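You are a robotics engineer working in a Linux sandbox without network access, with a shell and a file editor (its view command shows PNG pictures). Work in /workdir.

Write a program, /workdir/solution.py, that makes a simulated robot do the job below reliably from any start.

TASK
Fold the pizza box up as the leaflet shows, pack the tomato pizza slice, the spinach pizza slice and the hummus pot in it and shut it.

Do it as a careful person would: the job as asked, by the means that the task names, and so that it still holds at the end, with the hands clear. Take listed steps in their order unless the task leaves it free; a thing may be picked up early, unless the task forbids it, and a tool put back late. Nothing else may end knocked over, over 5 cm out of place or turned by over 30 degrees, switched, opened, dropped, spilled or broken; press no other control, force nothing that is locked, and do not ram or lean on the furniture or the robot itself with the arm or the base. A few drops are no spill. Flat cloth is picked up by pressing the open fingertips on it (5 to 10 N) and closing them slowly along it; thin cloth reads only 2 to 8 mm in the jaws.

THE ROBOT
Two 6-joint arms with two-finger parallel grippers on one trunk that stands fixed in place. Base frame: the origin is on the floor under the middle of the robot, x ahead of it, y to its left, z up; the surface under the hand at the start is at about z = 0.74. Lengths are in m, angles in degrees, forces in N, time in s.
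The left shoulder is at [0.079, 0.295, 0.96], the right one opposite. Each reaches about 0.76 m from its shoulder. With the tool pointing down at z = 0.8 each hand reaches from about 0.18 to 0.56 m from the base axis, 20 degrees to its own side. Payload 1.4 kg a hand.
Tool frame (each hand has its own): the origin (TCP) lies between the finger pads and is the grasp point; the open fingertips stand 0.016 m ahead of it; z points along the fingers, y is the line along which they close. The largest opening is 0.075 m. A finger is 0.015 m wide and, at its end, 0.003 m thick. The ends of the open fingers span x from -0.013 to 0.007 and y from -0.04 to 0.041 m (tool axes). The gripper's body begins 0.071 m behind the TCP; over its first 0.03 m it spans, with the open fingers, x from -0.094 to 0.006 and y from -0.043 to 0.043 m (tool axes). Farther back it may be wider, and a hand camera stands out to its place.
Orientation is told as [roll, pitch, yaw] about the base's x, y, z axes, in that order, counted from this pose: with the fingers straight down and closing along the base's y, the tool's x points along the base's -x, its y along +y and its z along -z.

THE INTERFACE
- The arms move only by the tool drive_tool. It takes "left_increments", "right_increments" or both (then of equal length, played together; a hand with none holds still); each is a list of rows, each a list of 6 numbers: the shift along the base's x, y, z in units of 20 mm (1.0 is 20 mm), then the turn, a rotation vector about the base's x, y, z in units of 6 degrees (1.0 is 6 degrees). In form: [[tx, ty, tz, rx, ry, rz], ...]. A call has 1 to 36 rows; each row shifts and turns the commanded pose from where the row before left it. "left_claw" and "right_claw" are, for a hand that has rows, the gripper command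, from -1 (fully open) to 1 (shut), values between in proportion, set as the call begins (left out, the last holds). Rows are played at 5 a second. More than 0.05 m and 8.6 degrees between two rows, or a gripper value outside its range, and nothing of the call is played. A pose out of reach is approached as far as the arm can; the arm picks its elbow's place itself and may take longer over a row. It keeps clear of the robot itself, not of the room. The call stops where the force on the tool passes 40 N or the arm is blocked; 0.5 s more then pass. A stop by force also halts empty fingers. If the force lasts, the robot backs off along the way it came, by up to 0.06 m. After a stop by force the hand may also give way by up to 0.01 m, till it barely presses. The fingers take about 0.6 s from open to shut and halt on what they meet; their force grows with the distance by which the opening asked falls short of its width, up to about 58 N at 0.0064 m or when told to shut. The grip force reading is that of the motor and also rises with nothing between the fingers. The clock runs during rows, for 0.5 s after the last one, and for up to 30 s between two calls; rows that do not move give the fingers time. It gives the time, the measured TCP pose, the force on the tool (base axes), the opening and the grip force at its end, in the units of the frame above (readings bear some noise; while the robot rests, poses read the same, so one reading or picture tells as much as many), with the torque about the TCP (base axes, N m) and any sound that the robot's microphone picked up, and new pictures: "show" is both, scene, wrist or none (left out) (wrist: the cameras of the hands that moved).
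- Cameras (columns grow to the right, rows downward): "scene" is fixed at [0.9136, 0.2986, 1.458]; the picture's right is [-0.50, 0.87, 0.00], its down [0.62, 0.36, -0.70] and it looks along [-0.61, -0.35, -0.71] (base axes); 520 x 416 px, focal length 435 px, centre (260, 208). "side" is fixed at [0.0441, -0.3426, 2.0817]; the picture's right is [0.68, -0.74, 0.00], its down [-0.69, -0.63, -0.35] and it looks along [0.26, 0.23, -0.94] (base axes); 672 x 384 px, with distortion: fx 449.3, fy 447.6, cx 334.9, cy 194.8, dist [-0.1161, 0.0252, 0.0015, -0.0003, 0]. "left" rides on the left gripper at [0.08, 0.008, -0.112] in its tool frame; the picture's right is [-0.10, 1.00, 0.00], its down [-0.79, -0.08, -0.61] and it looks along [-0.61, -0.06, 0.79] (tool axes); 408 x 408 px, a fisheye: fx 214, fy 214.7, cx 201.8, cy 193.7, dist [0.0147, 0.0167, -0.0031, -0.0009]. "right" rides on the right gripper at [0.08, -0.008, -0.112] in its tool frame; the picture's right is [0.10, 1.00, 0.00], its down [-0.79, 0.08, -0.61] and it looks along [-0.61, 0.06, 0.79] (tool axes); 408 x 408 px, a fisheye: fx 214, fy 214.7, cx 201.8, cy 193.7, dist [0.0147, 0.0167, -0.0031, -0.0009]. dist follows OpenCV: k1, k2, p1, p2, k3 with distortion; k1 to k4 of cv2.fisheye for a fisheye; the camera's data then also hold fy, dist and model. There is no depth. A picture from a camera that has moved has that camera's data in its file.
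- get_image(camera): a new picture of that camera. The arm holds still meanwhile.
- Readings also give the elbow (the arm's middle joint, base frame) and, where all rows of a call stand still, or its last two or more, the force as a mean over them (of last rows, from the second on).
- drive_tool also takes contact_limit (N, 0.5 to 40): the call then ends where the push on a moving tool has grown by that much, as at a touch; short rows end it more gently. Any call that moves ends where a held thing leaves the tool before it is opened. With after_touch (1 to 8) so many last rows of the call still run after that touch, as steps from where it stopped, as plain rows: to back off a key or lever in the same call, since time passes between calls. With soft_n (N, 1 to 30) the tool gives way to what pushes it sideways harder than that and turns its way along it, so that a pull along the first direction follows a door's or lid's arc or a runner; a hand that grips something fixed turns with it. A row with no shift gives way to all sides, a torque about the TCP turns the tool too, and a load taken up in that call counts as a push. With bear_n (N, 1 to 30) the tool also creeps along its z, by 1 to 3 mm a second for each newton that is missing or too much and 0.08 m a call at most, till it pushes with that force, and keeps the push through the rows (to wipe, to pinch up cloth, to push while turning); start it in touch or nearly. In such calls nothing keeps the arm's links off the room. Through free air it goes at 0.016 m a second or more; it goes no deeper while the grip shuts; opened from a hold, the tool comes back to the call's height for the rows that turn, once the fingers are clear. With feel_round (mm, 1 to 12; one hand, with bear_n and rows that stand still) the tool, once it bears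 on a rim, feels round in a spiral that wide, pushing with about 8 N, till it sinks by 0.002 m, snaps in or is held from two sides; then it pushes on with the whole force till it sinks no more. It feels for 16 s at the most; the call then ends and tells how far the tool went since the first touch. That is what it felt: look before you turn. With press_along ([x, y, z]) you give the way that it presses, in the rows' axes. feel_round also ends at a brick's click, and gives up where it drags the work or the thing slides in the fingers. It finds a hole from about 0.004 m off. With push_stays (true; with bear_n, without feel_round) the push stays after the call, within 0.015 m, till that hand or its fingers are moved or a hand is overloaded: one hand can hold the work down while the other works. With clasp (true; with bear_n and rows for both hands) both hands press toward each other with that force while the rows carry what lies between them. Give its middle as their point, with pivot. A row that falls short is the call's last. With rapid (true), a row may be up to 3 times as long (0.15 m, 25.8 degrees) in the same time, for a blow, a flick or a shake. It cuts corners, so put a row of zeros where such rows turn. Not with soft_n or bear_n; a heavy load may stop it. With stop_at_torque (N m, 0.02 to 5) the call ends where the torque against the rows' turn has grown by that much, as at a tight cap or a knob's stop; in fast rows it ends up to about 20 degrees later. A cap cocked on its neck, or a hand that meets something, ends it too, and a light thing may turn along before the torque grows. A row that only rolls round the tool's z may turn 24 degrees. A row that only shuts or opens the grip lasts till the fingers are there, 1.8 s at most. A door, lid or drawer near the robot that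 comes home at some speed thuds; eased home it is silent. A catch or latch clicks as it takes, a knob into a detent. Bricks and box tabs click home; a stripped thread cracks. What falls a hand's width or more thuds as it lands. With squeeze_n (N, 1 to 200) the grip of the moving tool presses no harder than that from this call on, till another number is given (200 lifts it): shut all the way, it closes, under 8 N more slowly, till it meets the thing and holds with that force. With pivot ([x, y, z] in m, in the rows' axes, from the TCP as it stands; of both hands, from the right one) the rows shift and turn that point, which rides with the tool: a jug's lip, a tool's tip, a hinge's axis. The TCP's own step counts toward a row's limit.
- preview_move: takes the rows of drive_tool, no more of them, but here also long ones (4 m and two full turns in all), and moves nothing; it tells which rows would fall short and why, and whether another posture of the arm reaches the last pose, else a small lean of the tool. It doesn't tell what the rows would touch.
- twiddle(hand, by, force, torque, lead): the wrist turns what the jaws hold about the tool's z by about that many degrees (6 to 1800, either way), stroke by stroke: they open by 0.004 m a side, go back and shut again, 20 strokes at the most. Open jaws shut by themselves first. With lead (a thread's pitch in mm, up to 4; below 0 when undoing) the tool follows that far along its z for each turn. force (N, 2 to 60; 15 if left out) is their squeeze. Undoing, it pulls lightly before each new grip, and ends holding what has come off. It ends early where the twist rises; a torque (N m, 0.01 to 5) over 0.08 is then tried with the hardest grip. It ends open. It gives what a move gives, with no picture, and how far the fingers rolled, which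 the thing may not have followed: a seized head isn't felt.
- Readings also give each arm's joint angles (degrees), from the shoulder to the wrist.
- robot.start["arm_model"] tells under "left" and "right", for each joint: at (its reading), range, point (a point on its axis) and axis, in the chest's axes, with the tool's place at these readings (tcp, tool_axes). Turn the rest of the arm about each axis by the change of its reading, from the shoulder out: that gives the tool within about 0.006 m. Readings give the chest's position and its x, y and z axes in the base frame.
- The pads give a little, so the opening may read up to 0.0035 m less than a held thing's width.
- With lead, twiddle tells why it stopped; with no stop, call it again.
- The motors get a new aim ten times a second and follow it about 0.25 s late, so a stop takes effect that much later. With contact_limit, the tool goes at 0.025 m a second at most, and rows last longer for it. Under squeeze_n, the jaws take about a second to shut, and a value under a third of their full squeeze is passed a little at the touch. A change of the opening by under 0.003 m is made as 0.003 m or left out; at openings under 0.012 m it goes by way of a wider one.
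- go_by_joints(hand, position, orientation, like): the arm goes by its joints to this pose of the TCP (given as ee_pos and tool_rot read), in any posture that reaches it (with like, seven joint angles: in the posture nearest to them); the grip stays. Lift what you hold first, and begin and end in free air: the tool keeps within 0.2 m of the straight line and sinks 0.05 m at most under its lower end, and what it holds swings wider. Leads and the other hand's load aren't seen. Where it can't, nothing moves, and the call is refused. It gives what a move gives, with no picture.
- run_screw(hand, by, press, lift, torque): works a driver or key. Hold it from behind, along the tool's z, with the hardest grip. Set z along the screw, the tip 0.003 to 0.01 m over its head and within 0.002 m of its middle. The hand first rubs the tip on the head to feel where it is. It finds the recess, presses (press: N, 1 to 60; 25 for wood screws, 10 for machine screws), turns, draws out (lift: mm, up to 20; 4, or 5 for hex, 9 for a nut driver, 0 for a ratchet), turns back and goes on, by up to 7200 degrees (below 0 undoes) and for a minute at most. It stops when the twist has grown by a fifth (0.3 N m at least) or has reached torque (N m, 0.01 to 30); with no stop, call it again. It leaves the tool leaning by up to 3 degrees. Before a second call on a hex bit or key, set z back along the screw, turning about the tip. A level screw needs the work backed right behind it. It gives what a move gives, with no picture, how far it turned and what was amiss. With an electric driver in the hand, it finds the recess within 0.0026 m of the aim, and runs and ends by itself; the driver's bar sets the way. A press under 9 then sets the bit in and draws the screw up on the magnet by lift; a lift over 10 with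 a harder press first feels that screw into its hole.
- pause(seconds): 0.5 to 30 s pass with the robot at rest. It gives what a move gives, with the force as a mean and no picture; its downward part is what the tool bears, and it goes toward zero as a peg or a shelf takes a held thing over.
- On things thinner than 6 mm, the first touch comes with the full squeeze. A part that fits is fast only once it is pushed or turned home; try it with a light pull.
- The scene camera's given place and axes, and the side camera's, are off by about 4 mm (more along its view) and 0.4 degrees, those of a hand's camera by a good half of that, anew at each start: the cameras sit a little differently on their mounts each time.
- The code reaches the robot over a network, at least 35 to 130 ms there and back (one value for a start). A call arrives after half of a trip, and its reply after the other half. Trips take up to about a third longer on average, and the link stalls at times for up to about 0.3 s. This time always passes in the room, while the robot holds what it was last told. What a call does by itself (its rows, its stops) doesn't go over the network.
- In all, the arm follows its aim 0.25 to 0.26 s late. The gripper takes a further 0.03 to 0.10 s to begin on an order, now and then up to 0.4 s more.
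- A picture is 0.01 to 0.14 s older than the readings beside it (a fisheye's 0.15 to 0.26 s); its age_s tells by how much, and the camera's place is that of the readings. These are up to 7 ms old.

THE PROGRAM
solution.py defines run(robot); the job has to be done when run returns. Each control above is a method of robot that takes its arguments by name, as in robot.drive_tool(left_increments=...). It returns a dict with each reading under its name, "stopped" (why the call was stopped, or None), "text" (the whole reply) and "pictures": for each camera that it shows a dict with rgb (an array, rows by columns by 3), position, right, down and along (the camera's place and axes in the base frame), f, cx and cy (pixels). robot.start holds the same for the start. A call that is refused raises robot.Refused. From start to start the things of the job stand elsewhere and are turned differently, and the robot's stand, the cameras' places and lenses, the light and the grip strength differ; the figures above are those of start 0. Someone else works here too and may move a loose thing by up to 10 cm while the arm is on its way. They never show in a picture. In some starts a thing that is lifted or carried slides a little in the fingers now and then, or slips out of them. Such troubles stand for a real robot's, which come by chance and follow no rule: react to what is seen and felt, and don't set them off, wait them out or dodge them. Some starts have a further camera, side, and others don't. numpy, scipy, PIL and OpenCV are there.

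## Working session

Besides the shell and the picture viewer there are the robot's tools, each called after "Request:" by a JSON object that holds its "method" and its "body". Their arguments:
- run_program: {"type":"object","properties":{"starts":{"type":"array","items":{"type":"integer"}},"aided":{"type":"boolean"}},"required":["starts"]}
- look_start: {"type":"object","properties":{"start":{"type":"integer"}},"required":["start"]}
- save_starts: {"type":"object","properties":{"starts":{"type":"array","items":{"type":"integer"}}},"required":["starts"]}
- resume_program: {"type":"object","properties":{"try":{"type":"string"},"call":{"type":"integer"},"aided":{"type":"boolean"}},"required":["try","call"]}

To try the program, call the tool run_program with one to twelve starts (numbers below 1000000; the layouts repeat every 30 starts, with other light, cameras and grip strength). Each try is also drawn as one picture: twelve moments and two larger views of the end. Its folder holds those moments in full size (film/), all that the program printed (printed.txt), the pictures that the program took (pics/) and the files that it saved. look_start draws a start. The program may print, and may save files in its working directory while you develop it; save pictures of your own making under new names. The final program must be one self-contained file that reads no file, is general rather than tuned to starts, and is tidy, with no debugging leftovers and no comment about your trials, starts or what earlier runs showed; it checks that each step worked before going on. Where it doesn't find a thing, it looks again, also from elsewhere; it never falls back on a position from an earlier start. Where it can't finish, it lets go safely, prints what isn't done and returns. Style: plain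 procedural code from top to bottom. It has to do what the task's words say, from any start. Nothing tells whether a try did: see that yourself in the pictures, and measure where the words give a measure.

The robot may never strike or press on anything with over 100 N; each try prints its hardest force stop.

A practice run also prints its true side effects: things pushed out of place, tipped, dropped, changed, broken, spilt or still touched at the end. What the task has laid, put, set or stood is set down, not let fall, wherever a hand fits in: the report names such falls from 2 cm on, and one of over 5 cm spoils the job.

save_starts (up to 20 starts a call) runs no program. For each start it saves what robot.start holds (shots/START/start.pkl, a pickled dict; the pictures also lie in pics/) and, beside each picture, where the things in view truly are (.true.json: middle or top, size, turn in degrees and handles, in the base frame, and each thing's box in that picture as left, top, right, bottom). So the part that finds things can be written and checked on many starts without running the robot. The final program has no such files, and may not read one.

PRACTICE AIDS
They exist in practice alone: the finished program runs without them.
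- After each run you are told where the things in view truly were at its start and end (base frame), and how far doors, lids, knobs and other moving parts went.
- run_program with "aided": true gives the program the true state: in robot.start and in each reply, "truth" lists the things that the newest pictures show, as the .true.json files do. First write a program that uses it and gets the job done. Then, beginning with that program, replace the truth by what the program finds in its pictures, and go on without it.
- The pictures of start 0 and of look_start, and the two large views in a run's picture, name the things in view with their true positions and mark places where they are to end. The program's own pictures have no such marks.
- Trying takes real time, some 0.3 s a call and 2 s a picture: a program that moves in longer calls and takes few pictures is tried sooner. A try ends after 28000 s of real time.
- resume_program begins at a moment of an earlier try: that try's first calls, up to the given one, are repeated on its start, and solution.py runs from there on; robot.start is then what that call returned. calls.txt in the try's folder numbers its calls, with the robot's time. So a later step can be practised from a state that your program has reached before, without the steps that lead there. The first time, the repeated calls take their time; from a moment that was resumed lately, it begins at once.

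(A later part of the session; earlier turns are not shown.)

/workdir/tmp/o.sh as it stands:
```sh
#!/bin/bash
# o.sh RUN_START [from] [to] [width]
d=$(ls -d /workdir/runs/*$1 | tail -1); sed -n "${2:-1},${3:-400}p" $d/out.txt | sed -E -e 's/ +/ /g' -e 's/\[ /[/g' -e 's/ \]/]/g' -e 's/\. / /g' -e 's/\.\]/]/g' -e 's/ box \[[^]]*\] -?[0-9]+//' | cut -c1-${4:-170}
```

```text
truly, at the start (base frame, m): pizza box middle [0.428, -0.204, 0.741], turned 156.0 degrees; tomato pizza slice middle [0.379, 0.079, 0.748], turned -173.0 degrees; pizza box inside top [0.428, -0.206, 0.743], turned 156.0 degrees; spinach pizza slice middle [0.566, 0.077, 0.748], turned 176.0 degrees; hummus pot middle [0.717, 0.188, 0.75], turned -47.0 degrees; pizza box right side middle [0.322, -0.158, 0.741], turned to 0.0 degrees (shut 90.0, open 0.0); pizza box right back ear middle [0.28, -0.255, 0.741], turned to 0.0 degrees (shut 90.0, open 0.0); pizza box back wall middle [0.386, -0.302, 0.741], turned to -0.0 degrees (shut 90.0, open 0.0); pizza box right front ear middle [0.365, -0.06, 0.741], turned to -0.0 degrees (shut 90.0, open 0.0); pizza box front wall middle [0.471, -0.107, 0.741], turned to -0.0 degrees (shut 90.0, open 0.0); pizza box wall top middle [0.482, -0.082, 0.741], turned to -0.0 degrees (shut 90.0, open 0.0); pizza box right lid wing middle [0.247, -0.355, 0.741], turned to 0.0 degrees (shut 90.0, open 0.0); small flame crown middle [0.348, 0.362, 0.75], turned -90.0 degrees; pizza box inner wall middle [0.493, -0.056, 0.741], turned to -0.0 degrees (shut 90.0, open 0.0); pizza box left side middle [0.535, -0.251, 0.741], turned to 0.0 degrees (shut 90.0, open 0.0); pizza box lid middle [0.346, -0.395, 0.741], turned to -0.0 degrees (shut 90.0, open 0.0)
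truly, at the end (base frame, m): small enamel disc middle [0.348, 0.29, 0.747], turned -90.0 degrees; pan support middle [0.456, 0.194, 0.78], turned 88.0 degrees; small flame crown middle [0.348, 0.362, 0.75], turned -90.0 degrees; pan support middle [0.5, 0.193, 0.781], turned 88.0 degrees; pizza box back wall middle [0.382, -0.137, 0.766], turned to 87.6 degrees (shut 90.0, open 0.0); enamel ring middle [0.458, 0.327, 0.747], turned -90.0 degrees; pizza box wall top middle [0.375, 0.024, 0.79], turned to 93.5 degrees (shut 90.0, open 0.0); pan support middle [0.544, 0.192, 0.781], turned 88.0 degrees; pizza box front wall middle [0.375, 0.028, 0.766], turned to 89.4 degrees (shut 90.0, open 0.0); pizza box lid middle [0.379, -0.061, 0.787], turned to 94.7 degrees (shut 90.0, open 0.0); pizza box right lid wing middle [0.294, -0.062, 0.769], turned to 95.4 degrees (shut 90.0, open 0.0); pizza box inner wall middle [0.376, 0.021, 0.766], turned to 85.6 degrees (shut 90.0, open 0.0); pizza box right side middle [0.287, -0.058, 0.766], turned to 89.7 degrees (shut 90.0, open 0.0); drying block middle [0.523, 0.206, 0.752], turned -92.0 degrees; pizza box lid flap middle [0.376, 0.016, 0.764], turned to 85.0 degrees (shut 90.0, open 0.0); pan support middle [0.586, 0.19, 0.781], turned 88.0 degrees
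truly, parts that move: pizza box right side turns from 90 (shut) to 0 (open) degrees: 0 at the start, 0 to 155.2 on the way, 89.7 at the end; pizza box right back ear turns from 90 (shut) to 0 (open) degrees: 0 at the start, -59.1 to 160.6 on the way, 89.4 at the end; pizza box back wall turns from 90 (shut) to 0 (open) degrees: -0 at the start, -1.2 to 90.5 on the way, 87.6 at the end; pizza box right front ear turns from 90 (shut) to 0 (open) degrees: -0 at the start, -59.1 to 161.1 on the way, 89.6 at the end; pizza box front wall turns from 90 (shut) to 0 (open) degrees: -0 at the start, -3.1 to 90.6 on the way, 89.4 at the end; pizza box wall top turns from 90 (shut) to 0 (open) degrees: -0 at the start, -4.3 to 104.3 on the way, 93.5 at the end; pizza box right lid wing turns from 90 (shut) to 0 (open) degrees: 0 at the start, 0 to 170.1 on the way, 95.4 at the end; pizza box inner wall turns from 90 (shut) to 0 (open) degrees: -0 at the start, -0 to 108.3 on the way, 85.6 at the end

start 16: the program ran to its end; ended at 1699 s after 918 calls; force stops 0; side effects: none; picture: runs/114_start16/film.png
truly, at the start (base frame, m): pizza box middle [0.474, -0.191, 0.741], turned 172.0 degrees; tomato pizza slice middle [0.316, 0.094, 0.748], turned 41.0 degrees; pizza box inside top [0.474, -0.192, 0.743], turned 172.0 degrees; spinach pizza slice middle [0.451, 0.049, 0.748], turned -80.0 degrees; hummus pot middle [0.309, 0.248, 0.75], turned 3.0 degrees; pizza box right side middle [0.359, -0.173, 0.741], turned to 0.0 degrees (shut 90.0, open 0.0); pizza box right front ear middle [0.375, -0.067, 0.741], turned to -0.0 degrees (shut 90.0, open 0.0); pan support middle [0.409, 0.244, 0.781], turned 90.0 degrees; pizza box right back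 ear middle [0.343, -0.278, 0.741], turned to 0.0 degrees (shut 90.0, open 0.0); pan support middle [0.453, 0.244, 0.781], turned 90.0 degrees; pizza box front wall middle [0.489, -0.085, 0.741], turned to -0.0 degrees (shut 90.0, open 0.0); pizza box wall top middle [0.494, -0.058, 0.741], turned to -0.0 degrees (shut 90.0, open 0.0); pan support middle [0.497, 0.244, 0.781], turned 90.0 degrees; pizza box inner wall middle [0.498, -0.031, 0.741], turned to 0.0 degrees (shut 90.0, open 0.0); pizza box back wall middle [0.458, -0.296, 0.741], turned to -0.0 degrees (shut 90.0, open 0.0); drying block middle [0.475, 0.258, 0.752], turned -90.0 degrees
truly, at the end (base frame, m): pan support middle [0.409, 0.244, 0.781], turned 90.0 degrees; pan support middle [0.453, 0.244, 0.781], turned 90.0 degrees; small enamel disc middle [0.298, 0.34, 0.747], turned -90.0 degrees; pan support middle [0.497, 0.244, 0.781], turned 90.0 degrees; pizza box back wall middle [0.398, -0.108, 0.766], turned to 87.6 degrees (shut 90.0, open 0.0); small flame crown middle [0.298, 0.412, 0.75], turned -90.0 degrees; pizza box wall top middle [0.381, 0.052, 0.791], turned to 85.7 degrees (shut 90.0, open 0.0); enamel ring middle [0.408, 0.377, 0.747], turned -90.0 degrees; drying block middle [0.475, 0.258, 0.752], turned -90.0 degrees; pizza box front wall middle [0.38, 0.055, 0.766], turned to 89.4 degrees (shut 90.0, open 0.0); pizza box inner wall middle [0.381, 0.048, 0.767], turned to 93.5 degrees (shut 90.0, open 0.0); pan support middle [0.541, 0.244, 0.781], turned 90.0 degrees; pizza box lid flap middle [0.382, 0.044, 0.764], turned to 84.8 degrees (shut 90.0, open 0.0); pizza box right lid wing middle [0.303, -0.04, 0.768], turned to 90.3 degrees (shut 90.0, open 0.0); pizza box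 lid middle [0.39, -0.033, 0.787], turned to 94.9 degrees (shut 90.0, open 0.0); pizza box right side middle [0.298, -0.036, 0.766], turned to 89.8 degrees (shut 90.0, open 0.0)
truly, parts that move: pizza box right side turns from 90 (shut) to 0 (open) degrees: 0 at the start, 0 to 141.9 on the way, 89.8 at the end; pizza box right front ear turns from 90 (shut) to 0 (open) degrees: -0 at the start, -15 to 159.4 on the way, 89.6 at the end; pizza box right back ear turns from 90 (shut) to 0 (open) degrees: 0 at the start, -15 to 160.7 on the way, 89.4 at the end; pizza box front wall turns from 90 (shut) to 0 (open) degrees: -0 at the start, -4.1 to 92.1 on the way, 89.4 at the end; pizza box wall top turns from 90 (shut) to 0 (open) degrees: -0 at the start, -4.1 to 96.4 on the way, 85.7 at the end; pizza box inner wall turns from 90 (shut) to 0 (open) degrees: 0 at the start, 0 to 110.1 on the way, 93.5 at the end; pizza box back wall turns from 90 (shut) to 0 (open) degrees: -0 at the start, -1 to 90.5 on the way, 87.6 at the end; pizza box right lid wing turns from 90 (shut) to 0 (open) degrees: 0 at the start, 0 to 161 on the way, 90.3 at the end

start 0: the program ran to its end; ended at 1805 s after 957 calls; force stops 0; side effects: none; picture: runs/114_start0/film.png
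truly, at the start (base frame, m): pizza box middle [0.342, -0.09, 0.741], turned 169.0 degrees; tomato pizza slice middle [0.26, 0.268, 0.748], turned 170.0 degrees; pizza box inside top [0.342, -0.092, 0.743], turned 169.0 degrees; spinach pizza slice middle [0.411, 0.136, 0.748], turned -100.0 degrees; hummus pot middle [0.58, 0.241, 0.75], turned 59.0 degrees; pan support middle [0.359, 0.294, 0.781], turned 90.0 degrees; pan support middle [0.403, 0.294, 0.781], turned 90.0 degrees; pan support middle [0.447, 0.294, 0.781], turned 90.0 degrees; pizza box right side middle [0.228, -0.068, 0.741], turned to 0.0 degrees (shut 90.0, open 0.0); drying block middle [0.425, 0.308, 0.752], turned -90.0 degrees; pizza box right front ear middle [0.249, 0.037, 0.741], turned to -0.0 degrees (shut 90.0, open 0.0); pan support middle [0.491, 0.294, 0.781], turned 90.0 degrees; pizza box right back ear middle [0.208, -0.172, 0.741], turned to 0.0 degrees (shut 90.0, open 0.0); pizza box front wall middle [0.363, 0.014, 0.741], turned to -0.0 degrees (shut 90.0, open 0.0); pizza box back wall middle [0.322, -0.195, 0.741], turned to -0.0 degrees (shut 90.0, open 0.0); pizza box wall top middle [0.368, 0.041, 0.741], turned to -0.0 degrees (shut 90.0, open 0.0)
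truly, at the end (base frame, m): pizza box middle [0.364, -0.065, 0.741], turned -174.0 degrees; spinach pizza slice middle [0.334, -0.033, 0.751], turned -84.0 degrees; pan support middle [0.359, 0.294, 0.781], turned 90.0 degrees; pan support middle [0.403, 0.294, 0.781], turned 90.0 degrees; pan support middle [0.447, 0.294, 0.781], turned 90.0 degrees; pizza box back wall middle [0.372, -0.148, 0.766], turned to 86.7 degrees (shut 90.0, open 0.0); drying block middle [0.425, 0.308, 0.752], turned -90.0 degrees; pan support middle [0.491, 0.294, 0.781], turned 90.0 degrees; small enamel disc middle [0.248, 0.39, 0.747], turned -90.0 degrees; pizza box lid middle [0.365, -0.074, 0.802], turned to 84.7 degrees (shut 90.0, open 0.0); pizza box right lid wing middle [0.279, -0.077, 0.784], turned to 93.3 degrees (shut 90.0, open 0.0); enamel ring middle [0.358, 0.427, 0.747], turned -90.0 degrees; pizza box right side middle [0.273, -0.075, 0.766], turned to 89.6 degrees (shut 90.0, open 0.0); pizza box wall top middle [0.356, 0.013, 0.79], turned to 93.1 degrees (shut 90.0, open 0.0); pizza box lid flap middle [0.357, 0.004, 0.793], turned to 91.5 degrees (shut 90.0, open 0.0); pizza box front wall middle [0.355, 0.016, 0.766], turned to 89.4 degrees (shut 90.0, open 0.0)
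truly, parts that move: pizza box right side turns from 90 (shut) to 0 (open) degrees: 0 at the start, 0 to 153.5 on the way, 89.6 at the end; pizza box right front ear turns from 90 (shut) to 0 (open) degrees: -0 at the start, -53.1 to 161 on the way, 89.6 at the end; pizza box right back ear turns from 90 (shut) to 0 (open) degrees: 0 at the start, -53.1 to 160.5 on the way, 89.4 at the end; pizza box front wall turns from 90 (shut) to 0 (open) degrees: -0 at the start, -4.4 to 90.6 on the way, 89.4 at the end; pizza box back wall turns from 90 (shut) to 0 (open) degrees: -0 at the start, -1.3 to 90.5 on the way, 86.7 at the end; pizza box wall top turns from 90 (shut) to 0 (open) degrees: -0 at the start, -3.9 to 98.9 on the way, 93.1 at the end; pizza box lid turns from 90 (shut) to 0 (open) degrees: 0 at the start, -0.5 to 87.9 on the way, 84.7 at the end; pizza box right lid wing turns from 90 (shut) to 0 (open) degrees: 0 at the start, 0 to 164.6 on the way, 93.3 at the end

start 1: the program ran to its end; ended at 1844 s after 975 calls; force stops 0; side effects: none; picture: runs/114_start1/film.png
truly, at the start (base frame, m): pizza box middle [0.458, -0.256, 0.741], turned 164.0 degrees; tomato pizza slice middle [0.575, 0.103, 0.748], turned 177.0 degrees; pizza box inside top [0.458, -0.257, 0.743], turned 164.0 degrees; spinach pizza slice middle [0.463, 0.088, 0.748], turned 120.0 degrees; hummus pot middle [0.353, 0.138, 0.75], turned 107.0 degrees; burner body middle [0.463, 0.58, 0.788], turned -90.0 degrees; small flame crown middle [0.298, 0.412, 0.75], turned -90.0 degrees; enamel ring middle [0.408, 0.377, 0.747], turned -90.0 degrees; small enamel disc middle [0.298, 0.34, 0.747], turned -90.0 degrees; pizza box right side middle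 [0.346, -0.224, 0.741], turned to 0.0 degrees (shut 90.0, open 0.0); pizza box right front ear middle [0.376, -0.121, 0.741], turned to -0.0 degrees (shut 90.0, open 0.0); pizza box right back ear middle [0.318, -0.326, 0.741], turned to 0.0 degrees (shut 90.0, open 0.0); pan support middle [0.409, 0.244, 0.781], turned 90.0 degrees; pan support middle [0.453, 0.244, 0.781], turned 90.0 degrees; large flame crown middle [0.552, 0.377, 0.75], turned -90.0 degrees; pizza box front wall middle [0.487, -0.153, 0.741], turned to -0.0 degrees (shut 90.0, open 0.0)
truly, at the end (base frame, m): pizza box middle [0.366, -0.065, 0.741], turned 180.0 degrees; spinach pizza slice middle [0.339, -0.035, 0.751], turned 89.0 degrees; pan support middle [0.409, 0.244, 0.781], turned 90.0 degrees; pan support middle [0.453, 0.244, 0.781], turned 90.0 degrees; small enamel disc middle [0.298, 0.34, 0.747], turned -90.0 degrees; pizza box back wall middle [0.365, -0.148, 0.766], turned to 87.0 degrees (shut 90.0, open 0.0); pizza box lid middle [0.366, -0.073, 0.798], turned to 87.4 degrees (shut 90.0, open 0.0); pan support middle [0.497, 0.244, 0.781], turned 90.0 degrees; small flame crown middle [0.298, 0.412, 0.75], turned -90.0 degrees; pizza box right lid wing middle [0.281, -0.067, 0.78], turned to 95.3 degrees (shut 90.0, open 0.0); enamel ring middle [0.408, 0.377, 0.747], turned -90.0 degrees; drying block middle [0.475, 0.258, 0.752], turned -90.0 degrees; pizza box right side middle [0.274, -0.064, 0.766], turned to 89.6 degrees (shut 90.0, open 0.0); pizza box wall top middle [0.366, 0.014, 0.79], turned to 93.0 degrees (shut 90.0, open 0.0); pan support middle [0.541, 0.244, 0.781], turned 90.0 degrees; pizza box lid flap middle [0.366, 0.005, 0.785], turned to 90.5 degrees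 (shut 90.0, open 0.0)
truly, parts that move: pizza box right side turns from 90 (shut) to 0 (open) degrees: 0 at the start, 0 to 149 on the way, 89.6 at the end; pizza box right front ear turns from 90 (shut) to 0 (open) degrees: -0 at the start, -37 to 160.5 on the way, 89.6 at the end; pizza box right back ear turns from 90 (shut) to 0 (open) degrees: 0 at the start, -37 to 160.6 on the way, 89.4 at the end; pizza box front wall turns from 90 (shut) to 0 (open) degrees: -0 at the start, -2.2 to 91.2 on the way, 89.4 at the end; pizza box right lid wing turns from 90 (shut) to 0 (open) degrees: 0 at the start, 0 to 168.2 on the way, 95.3 at the end; pizza box back wall turns from 90 (shut) to 0 (open) degrees: -0 at the start, -1.2 to 90.5 on the way, 87 at the end; pizza box lid turns from 90 (shut) to 0 (open) degrees: 0 at the start, -0.3 to 89.4 on the way, 87.4 at the end; pizza box left back ear turns from 90 (shut) to 0 (open) degrees: 0 at the start, -29.2 to 154.8 on the way, 89.4 at the end

start 2: the program ran to its end; ended at 1991 s after 1050 calls; force stops 0; side effects: none; picture: runs/114_start2/film.png
truly, at the start (base frame, m): pizza box middle [0.433, -0.16, 0.741], turned -162.0 degrees; tomato pizza slice middle [0.351, 0.131, 0.748], turned -61.0 degrees; pizza box inside top [0.433, -0.162, 0.743], turned -162.0 degrees; spinach pizza slice middle [0.591, 0.051, 0.748], turned -79.0 degrees; hummus pot middle [0.64, -0.034, 0.75], turned -179.0 degrees; burner body middle [0.513, 0.48, 0.788], turned -90.0 degrees; pizza box right side middle [0.322, -0.196, 0.741], turned to 0.0 degrees (shut 90.0, open 0.0); pizza box right back ear middle [0.355, -0.296, 0.741], turned to 0.0 degrees (shut 90.0, open 0.0); small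 flame crown middle [0.348, 0.312, 0.75], turned -90.0 degrees; pizza box right front ear middle [0.29, -0.093, 0.741], turned to -0.0 degrees (shut 90.0, open 0.0); pizza box back wall middle [0.465, -0.261, 0.741], turned to -0.0 degrees (shut 90.0, open 0.0); pizza box right lid wing middle [0.396, -0.393, 0.741], turned to 0.0 degrees (shut 90.0, open 0.0); pizza box front wall middle [0.4, -0.059, 0.741], turned to -0.0 degrees (shut 90.0, open 0.0); enamel ring middle [0.458, 0.277, 0.747], turned -90.0 degrees; pizza box wall top middle [0.392, -0.033, 0.741], turned to -0.0 degrees (shut 90.0, open 0.0); pizza box lid middle [0.496, -0.358, 0.741], turned to 0.0 degrees (shut 90.0, open 0.0)
truly, at the end (base frame, m): pizza box middle [0.374, -0.052, 0.741], turned -173.0 degrees; tomato pizza slice middle [0.351, -0.088, 0.751], turned -83.0 degrees; pizza box inside top [0.374, -0.054, 0.743], turned -173.0 degrees; spinach pizza slice middle [0.357, -0.026, 0.751], turned -82.0 degrees; hummus pot middle [0.433, -0.057, 0.753], turned -171.0 degrees; pizza box right lid wing middle [0.312, -0.256, 0.805], turned to 94.0 degrees (shut 90.0, open 0.0); pizza box lid flap middle [0.406, -0.32, 0.834], turned to 69.8 degrees (shut 90.0, open 0.0); pizza box lid middle [0.398, -0.25, 0.786], turned to 1.6 degrees (shut 90.0, open 0.0); small enamel disc middle [0.348, 0.24, 0.747], turned -90.0 degrees; small flame crown middle [0.348, 0.312, 0.75], turned -90.0 degrees; pizza box right back ear middle [0.32, -0.141, 0.766], turned to 83.1 degrees (shut 90.0, open 0.0); pizza box left lid wing middle [0.484, -0.236, 0.805], turned to 89.9 degrees (shut 90.0, open 0.0); pan support middle [0.459, 0.144, 0.781], turned 90.0 degrees; pizza box back wall middle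 [0.387, -0.156, 0.75], turned to 19.8 degrees (shut 90.0, open 0.0); enamel ring middle [0.458, 0.277, 0.747], turned -90.0 degrees; pan support middle [0.503, 0.144, 0.781], turned 90.0 degrees
truly, parts that move: pizza box right side turns from 90 (shut) to 0 (open) degrees: 0 at the start, 0 to 146.7 on the way, 89.3 at the end; pizza box right back ear turns from 90 (shut) to 0 (open) degrees: 0 at the start, -27.9 to 160.3 on the way, 83.1 at the end; pizza box right front ear turns from 90 (shut) to 0 (open) degrees: -0 at the start, -27.9 to 160.4 on the way, 89.6 at the end; pizza box back wall turns from 90 (shut) to 0 (open) degrees: -0 at the start, -1.2 to 87.7 on the way, 19.8 at the end; pizza box right lid wing turns from 90 (shut) to 0 (open) degrees: 0 at the start, 0 to 165 on the way, 94 at the end; pizza box front wall turns from 90 (shut) to 0 (open) degrees: -0 at the start, -4.5 to 90.9 on the way, 89.4 at the end; pizza box wall top turns from 90 (shut) to 0 (open) degrees: -0 at the start, -4.2 to 97.7 on the way, 91.1 at the end; pizza box lid turns from 90 (shut) to 0 (open) degrees: 0 at the start, -0.3 to 14.7 on the way, 1.6 at the end

start 3: the program ran to its end; ended at 1360 s after 729 calls; force stops 0; side effects: none; picture: runs/114_start3/film.png
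truly, at the start (base frame, m): pizza box middle [0.407, -0.19, 0.741], turned 175.0 degrees; tomato pizza slice middle [0.272, 0.158, 0.748], turned 161.0 degrees; pizza box inside top [0.407, -0.192, 0.743], turned 175.0 degrees; spinach pizza slice middle [0.474, 0.101, 0.748], turned -12.0 degrees; hummus pot middle [0.616, 0.213, 0.75], turned 0.0 degrees; small flame crown middle [0.248, 0.412, 0.75], turned -90.0 degrees; enamel ring middle [0.358, 0.377, 0.747], turned -90.0 degrees; small enamel disc middle [0.248, 0.34, 0.747], turned -90.0 degrees; pizza box right side middle [0.292, -0.179, 0.741], turned to 0.0 degrees (shut 90.0, open 0.0); burner body middle [0.413, 0.58, 0.788], turned -90.0 degrees; pizza box right front ear middle [0.302, -0.072, 0.741], turned to -0.0 degrees (shut 90.0, open 0.0); pizza box right back ear middle [0.282, -0.284, 0.741], turned to 0.0 degrees (shut 90.0, open 0.0); pan support middle [0.359, 0.244, 0.781], turned 90.0 degrees; pizza box front wall middle [0.417, -0.084, 0.741], turned to -0.0 degrees (shut 90.0, open 0.0); pan support middle [0.403, 0.244, 0.781], turned 90.0 degrees; pizza box back wall middle [0.397, -0.296, 0.741], turned to -0.0 degrees (shut 90.0, open 0.0)
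truly, at the end (base frame, m): pizza box middle [0.355, -0.054, 0.741], turned -175.0 degrees; tomato pizza slice middle [0.33, -0.091, 0.751], turned -85.0 degrees; pizza box inside top [0.355, -0.056, 0.743], turned -175.0 degrees; spinach pizza slice middle [0.328, -0.028, 0.751], turned -85.0 degrees; hummus pot middle [0.616, 0.213, 0.75], turned 0.0 degrees; pizza box lid flap middle [0.378, -0.308, 0.872], turned to 45.4 degrees (shut 90.0, open 0.0); pizza box right lid wing middle [0.285, -0.24, 0.828], turned to 91.0 degrees (shut 90.0, open 0.0); pizza box lid middle [0.372, -0.24, 0.81], turned to -1.2 degrees (shut 90.0, open 0.0); pan support middle [0.359, 0.244, 0.781], turned 90.0 degrees; pan support middle [0.403, 0.244, 0.781], turned 90.0 degrees; pizza box left lid wing middle [0.458, -0.225, 0.828], turned to 90.6 degrees (shut 90.0, open 0.0); pan support middle [0.447, 0.244, 0.781], turned 90.0 degrees; pizza box right back ear middle [0.298, -0.141, 0.766], turned to 84.7 degrees (shut 90.0, open 0.0); small enamel disc middle [0.248, 0.34, 0.747], turned -90.0 degrees; pizza box back wall middle [0.364, -0.156, 0.755], turned to 34.0 degrees (shut 90.0, open 0.0); drying block middle [0.425, 0.258, 0.752], turned -90.0 degrees
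truly, parts that move: pizza box right side turns from 90 (shut) to 0 (open) degrees: 0 at the start, 0 to 147.7 on the way, 89.5 at the end; pizza box right front ear turns from 90 (shut) to 0 (open) degrees: -0 at the start, -31.7 to 160.6 on the way, 89.6 at the end; pizza box right back ear turns from 90 (shut) to 0 (open) degrees: 0 at the start, -31.7 to 160.6 on the way, 84.7 at the end; pizza box front wall turns from 90 (shut) to 0 (open) degrees: -0 at the start, -4.6 to 90.9 on the way, 89.4 at the end; pizza box back wall turns from 90 (shut) to 0 (open) degrees: -0 at the start, -0.3 to 90.4 on the way, 34 at the end; pizza box right lid wing turns from 90 (shut) to 0 (open) degrees: 0 at the start, 0 to 163.3 on the way, 91 at the end; pizza box lid turns from 90 (shut) to 0 (open) degrees: 0 at the start, -1.2 to 11.4 on the way, -1.2 at the end; pizza box lid flap turns from 90 (shut) to 0 (open) degrees: 0 at the start, 0 to 101.8 on the way, 45.4 at the end
```

```bash
cd /workdir && cat tmp/s.sh && cat tmp/q.sh && tmp/s.sh 114 2>&1 | cut -c1-220 | head -80; wc -l src/*.py
```

```text
#!/bin/bash
# s.sh RUN : one line per start
for d in $(ls -d /workdir/runs/$1_start* | sort -t t -k4 -n); do
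  echo "$(basename $d): $(grep -E '^> |^ *! |DONE|Error|STOPPED' $d/out.txt | grep -v '^ *> clear' | sed -E -e 's/^> (raise_|fold_|stand_)?//' -e 's/ pizza slice//' -e 's/ +/ /g' -e 's/STOPPED stopped in row [0-9]+/STOP/' | cut -c1-75 | uniq | tr '\n' ';') $(tail -1 $d/out.txt | cut -c5-)"
done
#!/bin/bash
# q.sh RUN_START pattern [lines] [width]: quiet log from the first match on
/workdir/tmp/o.sh $1 1 2000 ${4:-170} | sed -n "/$2/,\$p" | grep -v "^ *look#.* err \[[^]]*\] -\?[0-9.]* *$" | grep -v " [lr] at \|^ *gap\|^saved\|^ *! .*same" | sed -E 's/; the command.*//; s/\(the reading.*//; s/stopped in row [0-9]+ //; s/ corr (\[[^]]*\] ?)+//' | uniq | head -${3:-60}
114_start0: survey ;near_side ;far_side ;ears ;front ;lid_parts ;back ;pack_next ; STOP (left hand): the held thing left the tool; the commanded pose is now ;pack_next ;shut_lid ;NOT DONE lid;  call 957 t 1804.8 real 125
114_start1: survey ;near_side ;far_side ;ears ;front ;lid_parts ;back ;pack_next ;shut_lid ;NOT DONE lid;  call 975 t 1843.5 real 1290 s cpu 139 s
114_start16: survey ;near_side ;far_side ;ears ;front ;lid_parts ;back ;pack_next ; STOP (left hand): the held thing left the tool; the commanded pose is now ;pack_next ;shut_lid ;ALL DONE t [-26. -40. 11.] 91 | s [-27. 
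114_start18: survey ;near_side ;far_side ;ears ;front ;lid_parts ;back ;pack_next ;shut_lid ;NOT DONE lid;  call 1115 t 2086.2 real 1419 s cpu 155 s
114_start19: survey ;near_side ;far_side ; STOP (right hand): the arm was blocked (hand on something outside); the co;ears ;front ;lid_parts ; STOP (right hand): the arm was blocked (hand on something outside); the co;ba
114_start2: survey ;near_side ;far_side ;ears ;front ;lid_parts ;back ;pack_next ;shut_lid ;NOT DONE lid;  call 1050 t 1991.0 real 1361 s cpu 183 s
114_start20: survey ;near_side ;far_side ;ears ;front ;lid_parts ;back ;pack_next ;shut_lid ;ALL DONE t [-26. -37. 11.] 90 | s [-23. 29. 11.] 90 | h [59. -4. 13.] 85;  call 830 t 1586.2 real 1033 s cpu 73 s
114_start23: survey ;near_side ;far_side ;ears ;front ;lid_parts ;back ;pack_next ;shut_lid ;ALL DONE t [-23. -37. 11.] 90 | s [-26. 29. 11.] 90 | h [52. -4. 13.] 133;  call 832 t 1709.7 real 1269 s cpu 182 s
114_start24: survey ;near_side ;far_side ; STOP (right hand): the arm was blocked (hand on something outside); the co;far_side ; ! Halted the box has been moved;far_side ; ! Halted the box was not seen;NOT DONE far side;
114_start3: survey ;near_side ;far_side ;ears ;front ;lid_parts ;back ;pack_next ; ! Halted the box has been moved;pack_next ; ! NotDone the hummus pot was not found;NOT DONE the hummus pot was not found;  call 729 t 135
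114_start6: survey ;near_side ;far_side ;ears ;front ;lid_parts ;back ;pack_next ;shut_lid ;ALL DONE t [-24. -37. 11.] 90 | s [-21. 30. 11.] 89 | h [59. -6. 13.] 143;  call 772 t 1550.3 real 1113 s cpu 171 s
114_start7: survey ;near_side ;far_side ; STOP (right hand): the arm was blocked (hand on something outside); the co; STOP (right hand): the force on the tool passed its limit at 40 N (the rea; ! Halted stopped in row 2 
   162 src/a_geom.py
   406 src/b_track.py
   364 src/c_arm.py
   285 src/d_see.py
   243 src/dev.py
   176 src/e_place.py
   415 src/f_fold.py
   387 src/g_pack.py
   111 src/h_shut.py
    68 src/i_main.py
  2617 total
```

```bash
cd /workdir && cat src/h_shut.py src/i_main.py
```

```text
from g_pack import *


# ---------------------------------------------------------------- shutting the lid

def lid_point(back, lid, out):
    """Where (v, z) a point of the lid's outer face is, so many mm from its crease."""
    return np.array([-81.5, 1.3]) + 49.3 * ray(180 - back) + out * ray(180 - back - lid) + 1.3 * ray(270 - back - lid)


def flap_point(lid, flap, out):
    """The same for the flap's outer face, with the back wall up."""
    return np.array([-81.5, 50.6]) + 153.4 * ray(90 - lid) + out * ray(90 - lid - flap) + 1.3 * ray(180 - lid - flap)


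def on_lid(v, z, lean, jaws=WIDEST):
    """The right hand with its forward fingertip at a place over the box's middle."""
    return spot((0, v, z), facing(0, lean), (0, jaws / 2 + 2, 16))


def before_box(v, z, lean):
    return spot((0, v, z), facing(0, -lean, 8), (0, -2, 16))


def lower_lid():
    """With the left hand against the front wall, push the back wall up from behind and the lid over."""
    back, lid = world["angles"]["back"], world["angles"]["lid"]
    approach("left", before_box(115, 60, 33), jaws=0, squeeze_n=200)
    look("left")
    move("left", before_box(92, 38, 33), before_box(84, 38, 33), step=0.006)
    way = [(-246, 87, 26, 0, 0, 0), (-214, 131, 33, 0, 0.3, 0.3), (-166, 164, 38, 0, 0.4, 0.2), (-122, 181, 40, 0, 0.5, 0.1)]
    if back + lid > 62:
        way = [(*lid_point(back, lid, 110) - (25, 0), 42, 0, 0, 0)]
    way += [(*lid_point(70, lid + 5, 70), 42, 0, 0.8, -0.5), (*lid_point(72, lid + 5, 70), 45, WIDEST, 1, 0)]
    way += [(*lid_point(90, angle, 70), lean, WIDEST, *2.3 * ray(-angle - 14))
            for angle, lean in ((14, 46), (30, 46), (45, 44), (56, 42)) if angle > min(lid + 8, 50)]
    way += [(*lid_point(90, angle, 71), 100 - angle, WIDEST, 0.8, -2) for angle in (58, 60)]
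    approach("right", on_lid(way[0][0] - 26, 205, 15, 0), 225, jaws=0, squeeze_n=200)
    look("right")
    move("right", on_lid(way[0][0] - 19, way[0][1] + 40, way[0][2] - 6, 0), on_lid(*way[0][:4]))
    for name, angle in (("back", 60), ("lid", 40)):
        expect(name, angle, 30)
    for rows in stretches(way, 6):
        brace("left", (0, -0.3 - 0.5 * rows[-1, 4], 0))
        follow("right", [on_lid(*row[:4]) for row in rows], np.c_[np.zeros(6), rows[:, 4:]], (0, rows[-1, 3] / 2, 16), jaws=rows[-1, 3])
        peek("right", f"{rows[-1].round()}", (0, rows[-1, 3] / 2 + 2, 16))
    stay("left", 3)
    move("left", before_box(110, 40, 33), before_box(135, 80, 35), before_box(125, 112, 35), step=0.01)
    track(back=90, lid=63)
    look("left", shift=0.008)


def tuck():
    """Bend the flap in and lead it behind the front wall with the left hand, while the right one holds against that."""
    def lid():
        return world["angles"]["back"] + world["angles"]["lid"] - 90

    def on_top(angle):
        return about(apply(held, mm(0, -WIDEST / 2, 16)), world["box"][:3, 0] * (first - angle)) @ held

    def work(way):
        """Rows of the lid's and the flap's angle and the right hand's downward push."""
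        for rows in stretches(way, 3):
            pushes = [135 / lever * ramp(flap, rest - 3, rest + 55) * ray(-a - flap) for a, flap, _ in rows]
            places = [before_box(*flap_point(a, flap, lever), 35) for a, flap, _ in rows]
            extra[0] = np.clip(steer("left", places, np.c_[np.zeros(3), pushes], (0, -2, 16), extra[0] * [1, 1, 0.6], 0.35), -2, 2)
            against = (0, -pushes[-1][0] - extra[0, 1] - 0.5, -rows[-1, 2])
            extra[1] = np.clip(steer("right", [on_top(a) for a in rows[:, 0]], [against] * 3, finger, extra[1] * [1, 0.7, 0.7], 0.35), -2, 2)
            peek("left", f"{rows[-1].round()} want {flap_point(*rows[-1, :2], lever)}", (0, -2, 16))
            peek("right", "   ", finger)

    finger, lever, extra = (0, WIDEST / 2 + 2, 16), 32, np.zeros((2, 3))
    held, first, rest = true_pose("right"), lid(), min(world["angles"]["flap"], 80)
    move("left", before_box(*flap_point(first, rest - 12, lever), 35), step=0.008)
    settle("left", before_box(*flap_point(first, rest - 10, lever), 35))
    work([(first, flap, 1.2) for flap in np.linspace(rest - 10, 108, 8)])
    track(back=88, lid=first + 6)
    expect("flap", 98, 25)
    look("left", shift=0.004)
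    lever = np.clip(np.linalg.norm(where("left", (0, -2, 16))[1:] - flap_point(lid(), 0, 0)), 22, 38)
    print("lever", lever, world["angles"]["back"], world["angles"]["lid"], world["angles"]["flap"])
    last = 90 - np.degrees(np.arcsin((lever + 1) / 153.4))
    work([(lid(), world["angles"]["flap"], 2)] + [(a, 107, 3.5) for a in np.linspace(lid(), last, 5)] + [(last, 105, 5), (last, 95, 5)])
    for share in (0.5, 0):
        lean_on("left", share * world["left"]["push"])
        lean_on("right", wrench(true_pose("right"), finger, (0, share * 3, -5)))
        peek("left", "ease", (0, -2, 16))
    move("left", before_box(105, 80, 35), before_box(125, 112, 35), step=0.01)
    peek("right", "left off", finger)
    for angle, press in ((85, 5), (90, 6)):
        follow("right", [on_top(angle)] * 4, (0, 0.5, -press), finger)
        peek("right", f"press {press}", finger)
    stay("right", 4)
    move("right", pose(mm(0, -8, 4) @ world["box"][:3, :3].T) @ true_pose("right"), lifted(true_pose("right"), 150), step=0.01)
    for name in ("back", "lid", "flap"):
        expect(name, 90, 15)


def is_shut():
    return world["angles"]["back"] > 80 and world["angles"]["back"] + world["angles"]["lid"] > 176


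def shut_lid():
    if not is_shut():
        place_box("shut")
        lower_lid()
        tuck()
        park("right")
        move("left", spot((-40, 110, 150), facing(0, -15, 10)), jaws=WIDEST)
        look("left", "right", *world["cameras"], shift=0.01)
    return is_shut()
from h_shut import *


# ---------------------------------------------------------------- the job

def clear_hands():
    """Let go of the box, and take both hands up and away; one that is hindered waits for the other."""
    def ease(hand):
        stay(hand, 4, jaws=opening(hand) + 12 if opening(hand) > 1 else None, squeeze_n=200)

    def withdraw(hand):
        if where(hand)[2] < 150:
            move(hand, true_pose(hand) @ pose([0, 0, -0.04]))
        park(hand)

    hands = sorted(HANDS, key=lambda hand: -world[hand]["push"][2])
    for action in (ease, withdraw):
        waiting = hands * 3
        while waiting:
            hand = waiting.pop(0)
            try:
                action(hand)
                waiting = [other for other in waiting if other != hand]
            except (Halted, world["robot"].Refused):
                pass


def look_all_round():
    """See how the box stands, from one place after another."""
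    for x, y in ((0.3, 0.12), (0.36, 0.04), (0.26, 0.2)):
        move("left", over_table(x, y, 0.98, 15), jaws=WIDEST, step=0.03)
        try:
            look("left", "right", *world["cameras"], shift=0.15)
            return
        except Halted:
            pass
    raise NotDone("the box was lost from sight")


def until_done(step, creases, failure, tries=4):
    """A step works on these creases. It does what is still missing of it, and tells whether it is then seen to be done."""
    for _ in range(tries):
        try:
            if step():
                return
        except Halted:
            clear_hands()
            for name in creases:
                expect(name, world["angles"][name], 50)
            look_all_round()
    raise NotDone(failure)


def run(robot):
    start_arms(robot)
    try:
        survey()
        until_done(raise_near_side, SIDES[:1], "the near side wall is not up")
        until_done(raise_far_side, SIDES[1:], "the far side wall is not up")
        until_done(fold_ears, EARS, "the ears are not folded in")
        until_done(fold_front, ("front", "top", "inner"), "the front wall is not rolled over and latched")
        until_done(raise_lid_parts, (*WINGS, "flap"), "the lid's wings and flap are not up")
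        until_done(stand_back, ("back", "lid", "flap"), "the back wall is not up")
        until_done(pack_next, (), "not all of the food is packed", 12)
        until_done(shut_lid, ("back", "lid", "flap"), "the lid is not shut")
    except (NotDone, Halted, robot.Refused) as trouble:
        print("Not done:", trouble)
    clear_hands()
```

```bash
cd /workdir && tmp/o.sh 114_start0 1 2000 200 | sed -n '/> shut_lid/,$p' | cut -c1-190 | head -70
```

```text
> shut_lid 
 > lower_lid 
 look#63 left 0.94 corr [0 -1 5] err [4 2] 1.0 
 look#64 right 0.90 corr [-1 -1 -1] err [3 5] 0.1 
 [-214 131 33 0 0 0] r at [0.8 -214.9 128.9] F [-0 0.3 0.3] w 0.0/45 {back: 47}
 [-166 164 38 0 0 0] r at [1.3 -168.5 160.8] F [0 0.4 0.2] w 0.0/45 {back: 61, lid: 2}
 [-122 181 40 0 0 0] r at [2.3 -124.1 177.6] F [0 0.5 0.1] w 0.0/44 {back: 75}
 [-119 115 42 0 1 -0] r at [1.1 -121.8 108.9] F [0 0.8 -0.5] w 0.0/45 {nbe: 88, back: 70, fbe: 88}
 [-115 116 45 75 1 0] r at [-0.1 -115.3 110.8] F [0 1 0] w 75.0/0 {back: 74}
 [-66 119 46 75 2 -1] r at [-0.1 -68.4 113.7] F [0 2 -1.1] w 74.8/0 {back: 90, lid: 16}
 [-48 112 46 75 2 -2] r at [1.3 -51.3 105.3] F [-0 1.7 -1.6] w 74.8/0 {lid: 33}
 [-33 101 44 75 1 -2] r at [0.9 -37.4 93.4] F [0 1.2 -2] w 75.0/0 {lid: 51}
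 [-24 91 42 75 1 -2] r at [0.8 -29.4 82] F [0 0.8 -2.2] w 75.0/0 {lid: 64}
 [-22 89 42 75 1 -2] r at [0.9 -27.8 80] F [0 0.8 -2] w 75.0/0 {lid: 66}
 [-21 87 40 75 1 -2] r at [1.2 -26.5 79.4] F [0 0.8 -2] w 75.0/0 
 look#65 left 0.86 corr [-1 -0 -1] err [2 1] 1.2 OFF {fbe: 86/90}
 > tuck 
 [68 46 1] want [90.4 96.8] l at [-0.9 91.2 96.4] F [0.1 -0.3 -0.4] w 0.0/45 {lid: 69}
 r at [2.4 -23.4 77.3] F [-0.1 -0.2 -0.9] w 75.0/0 
 [68 56 1] want [87.8 91.6] l at [-1.3 89.6 89.1] F [0.1 -0.8 -0.8] w 0.0/44 {lid: 72, flap: 47}
 r at [1.9 -23 76.8] F [-0.1 0.1 -0.7] w 75.0/0 
 [68 67 1] want [84.3 87] l at [0.4 83.1 86.7] F [0 -1.3 -1.1] w 0.0/45 {back: 87, lid: 75, flap: 53}
 r at [2.1 -23 77.1] F [-0.2 0.5 -0.5] w 75.0/0 
 [68 77 1] want [80.1 83.1] l at [-0 80.6 81.9] F [0 -2.1 -1.2] w 0.0/44 {flap: 61}
 r at [1.8 -22.7 77] F [-0.2 1.2 -0.4] w 75.0/0 
 [68 87 1] want [75.2 80] l at [0.5 75.6 79.8] F [-0 -3.1 -1.3] w 0.0/44 {flap: 74}
 r at [1.8 -22.9 76.9] F [-0.3 2.1 -0.3] w 75.0/0 
 [68 98 1] want [69.8 77.8] l at [2.1 68.8 78.8] F [-0.1 -4 -0.9] w 0.0/44 {lid: 78, flap: 85}
 r at [2 -23.1 76.9] F [-0.3 3 -0.2] w 75.0/0 
 [68 108 1] want [64.2 76.6] l at [2.3 64 78.5] F [-0.1 -4.5 -0.6] w 0.0/45 {flap: 98}
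 r at [1.9 -23.5 76.6] F [-0.4 3.6 -0.2] w 75.0/0 
 look#66 left 0.90 corr [0 0 -0] err [3 1] 1.0 OFF {flap: 68/98}
 lever 22.0 87.65600745083358 75.60122001220643 68.48976542173429
 [73 107 4] want [66.6 72.8] l at [0.3 67.2 72.1] F [-0.1 -6.8 -0.6] w 0.0/44 {flap: 100}
 r at [0.1 -17.7 72.2] F [-0.3 6.1 -2.7] w 75.0/0 
 [75 107 4] want [67.3 67.5] l at [0.1 64.7 68.9] F [-0 -6.8 -0.5] w 0.0/45 {lid: 80, flap: 111}
 r at [-0.1 -15.9 71.1] F [-0.3 6.3 -3] w 75.0/0 
 [77 107 4] want [67.8 62.2] l at [0.4 65.2 63.3] F [0 -6.8 -0.3] w 0.0/45 {lid: 82, flap: 114}
 r at [0.1 -13.9 68.4] F [-0.3 6.3 -3] w 75.0/0 
 [79 107 4] want [68.1 56.9] l at [0.3 65.1 58.6] F [0.1 -6.8 -0.1] w 0.0/44 {flap: 116}
 r at [-0.6 -12.7 65.5] F [-0.2 6.2 -3] w 75.0/0 
 [81 107 4] want [68.2 51.6] l at [0.9 64.3 54.1] F [0.2 -6.6 0.2] w 0.0/44 {lid: 85, flap: 118}
 r at [-0 -11.4 65.1] F [-0.1 6.2 -3.3] w 75.0/0 
 [81 105 5] want [69 51.6] l at [0.8 64.6 54.9] F [0.2 -6.3 0.3] w 0.0/44 
 r at [-0.4 -10.8 64.4] F [-0.1 5.8 -4.9] w 75.0/0 
 [81 95 5] want [72.9 51.7] l at [0.9 66.6 54.4] F [0.1 -4.9 -0.2] w 0.0/45 {flap: 113}
 r at [0.1 -10.6 65] F [-0 4.4 -5] w 75.0/0 
 ease l at [1.1 66.6 54] F [0.1 -2.4 -0.1] w 0.0/45 
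 ease l at [0.9 69.9 52] F [0 0 0] w 0.0/44 {flap: 100}
 left off r at [0.9 -12.8 64] F [0 0 -5] w 75.0/0 {flap: 91}
 press 5 r at [-0 -10.8 61.9] F [-0 0.5 -5] w 75.0/0 
 press 6 r at [-0.4 -8.2 59.9] F [-0 0.5 -6] w 75.0/0 {back: 89}
 look#67 left,right,scene,side 0.96 corr [-0 -3 -1] [-1 -3 3] err [0 -0] 0.1 {back: 87} OFF {flap: 62/92}
saved 12_shut_lid at call 761 t 1418.7
> shut_lid 
 > lower_lid 
 look#68 left 0.84 corr [-1 0 1] err [1 0] 0.3 OFF {flap: 62/92}
 look#69 right 0.82 corr [0 1 -2] err [2 -1] 0.7 OFF {flap: 61/92}
 [-33 73 42 0 1 -0] r at [2.1 -33.6 69.7] F [-0 0.8 -0.5] w 0.0/44 
 [-31 71 45 75 1 0] r at [2.9 -5.5 122.5] F [-0 1 0] w 73.8/0 {lid: 87}
 (box [360 -55] 6) [-24 91 42 75 1 -2] r at [3.8 -11 115.5] F [-0 0.8 -2.2] w 74.2/0 
 [-22 89 42 75 1 -2] r at [3.3 -9.6 114.5] F [-0 0.8 -2] w 74.2/0 
 [-21 87 40 75 1 -2] r at [4.5 -8.5 113.5] F [-0 0.8 -2] w 74.2/0 
 look#70 left 0.74 corr [-1 1 0] err [-1 1] 0.3 OFF {lid: 65/87, flap: 61/91}
 > tuck 
 [65 59 1] want [85.1 97.8] l at [0.7 85.9 96.7] F [-0.1 -0 0] w 0.0/39 
 r at [5.9 -4.3 115] F [0 -0.4 -1.4] w 74.5/0 
 [65 67 1] want [82.4 94.1] l at [0 81.9 92.9] F [-0.1 -0.2 -0.1] w 0.0/40 
 r at [5.6 -4 114.8] F [0.1 -0.2 -1.4] w 74.5/0 
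 [65 75 1] want [79.3 90.8] l at [-2.5 78.8 88.3] F [-0.1 -0.3 -0.1] w 0.0/39 
```

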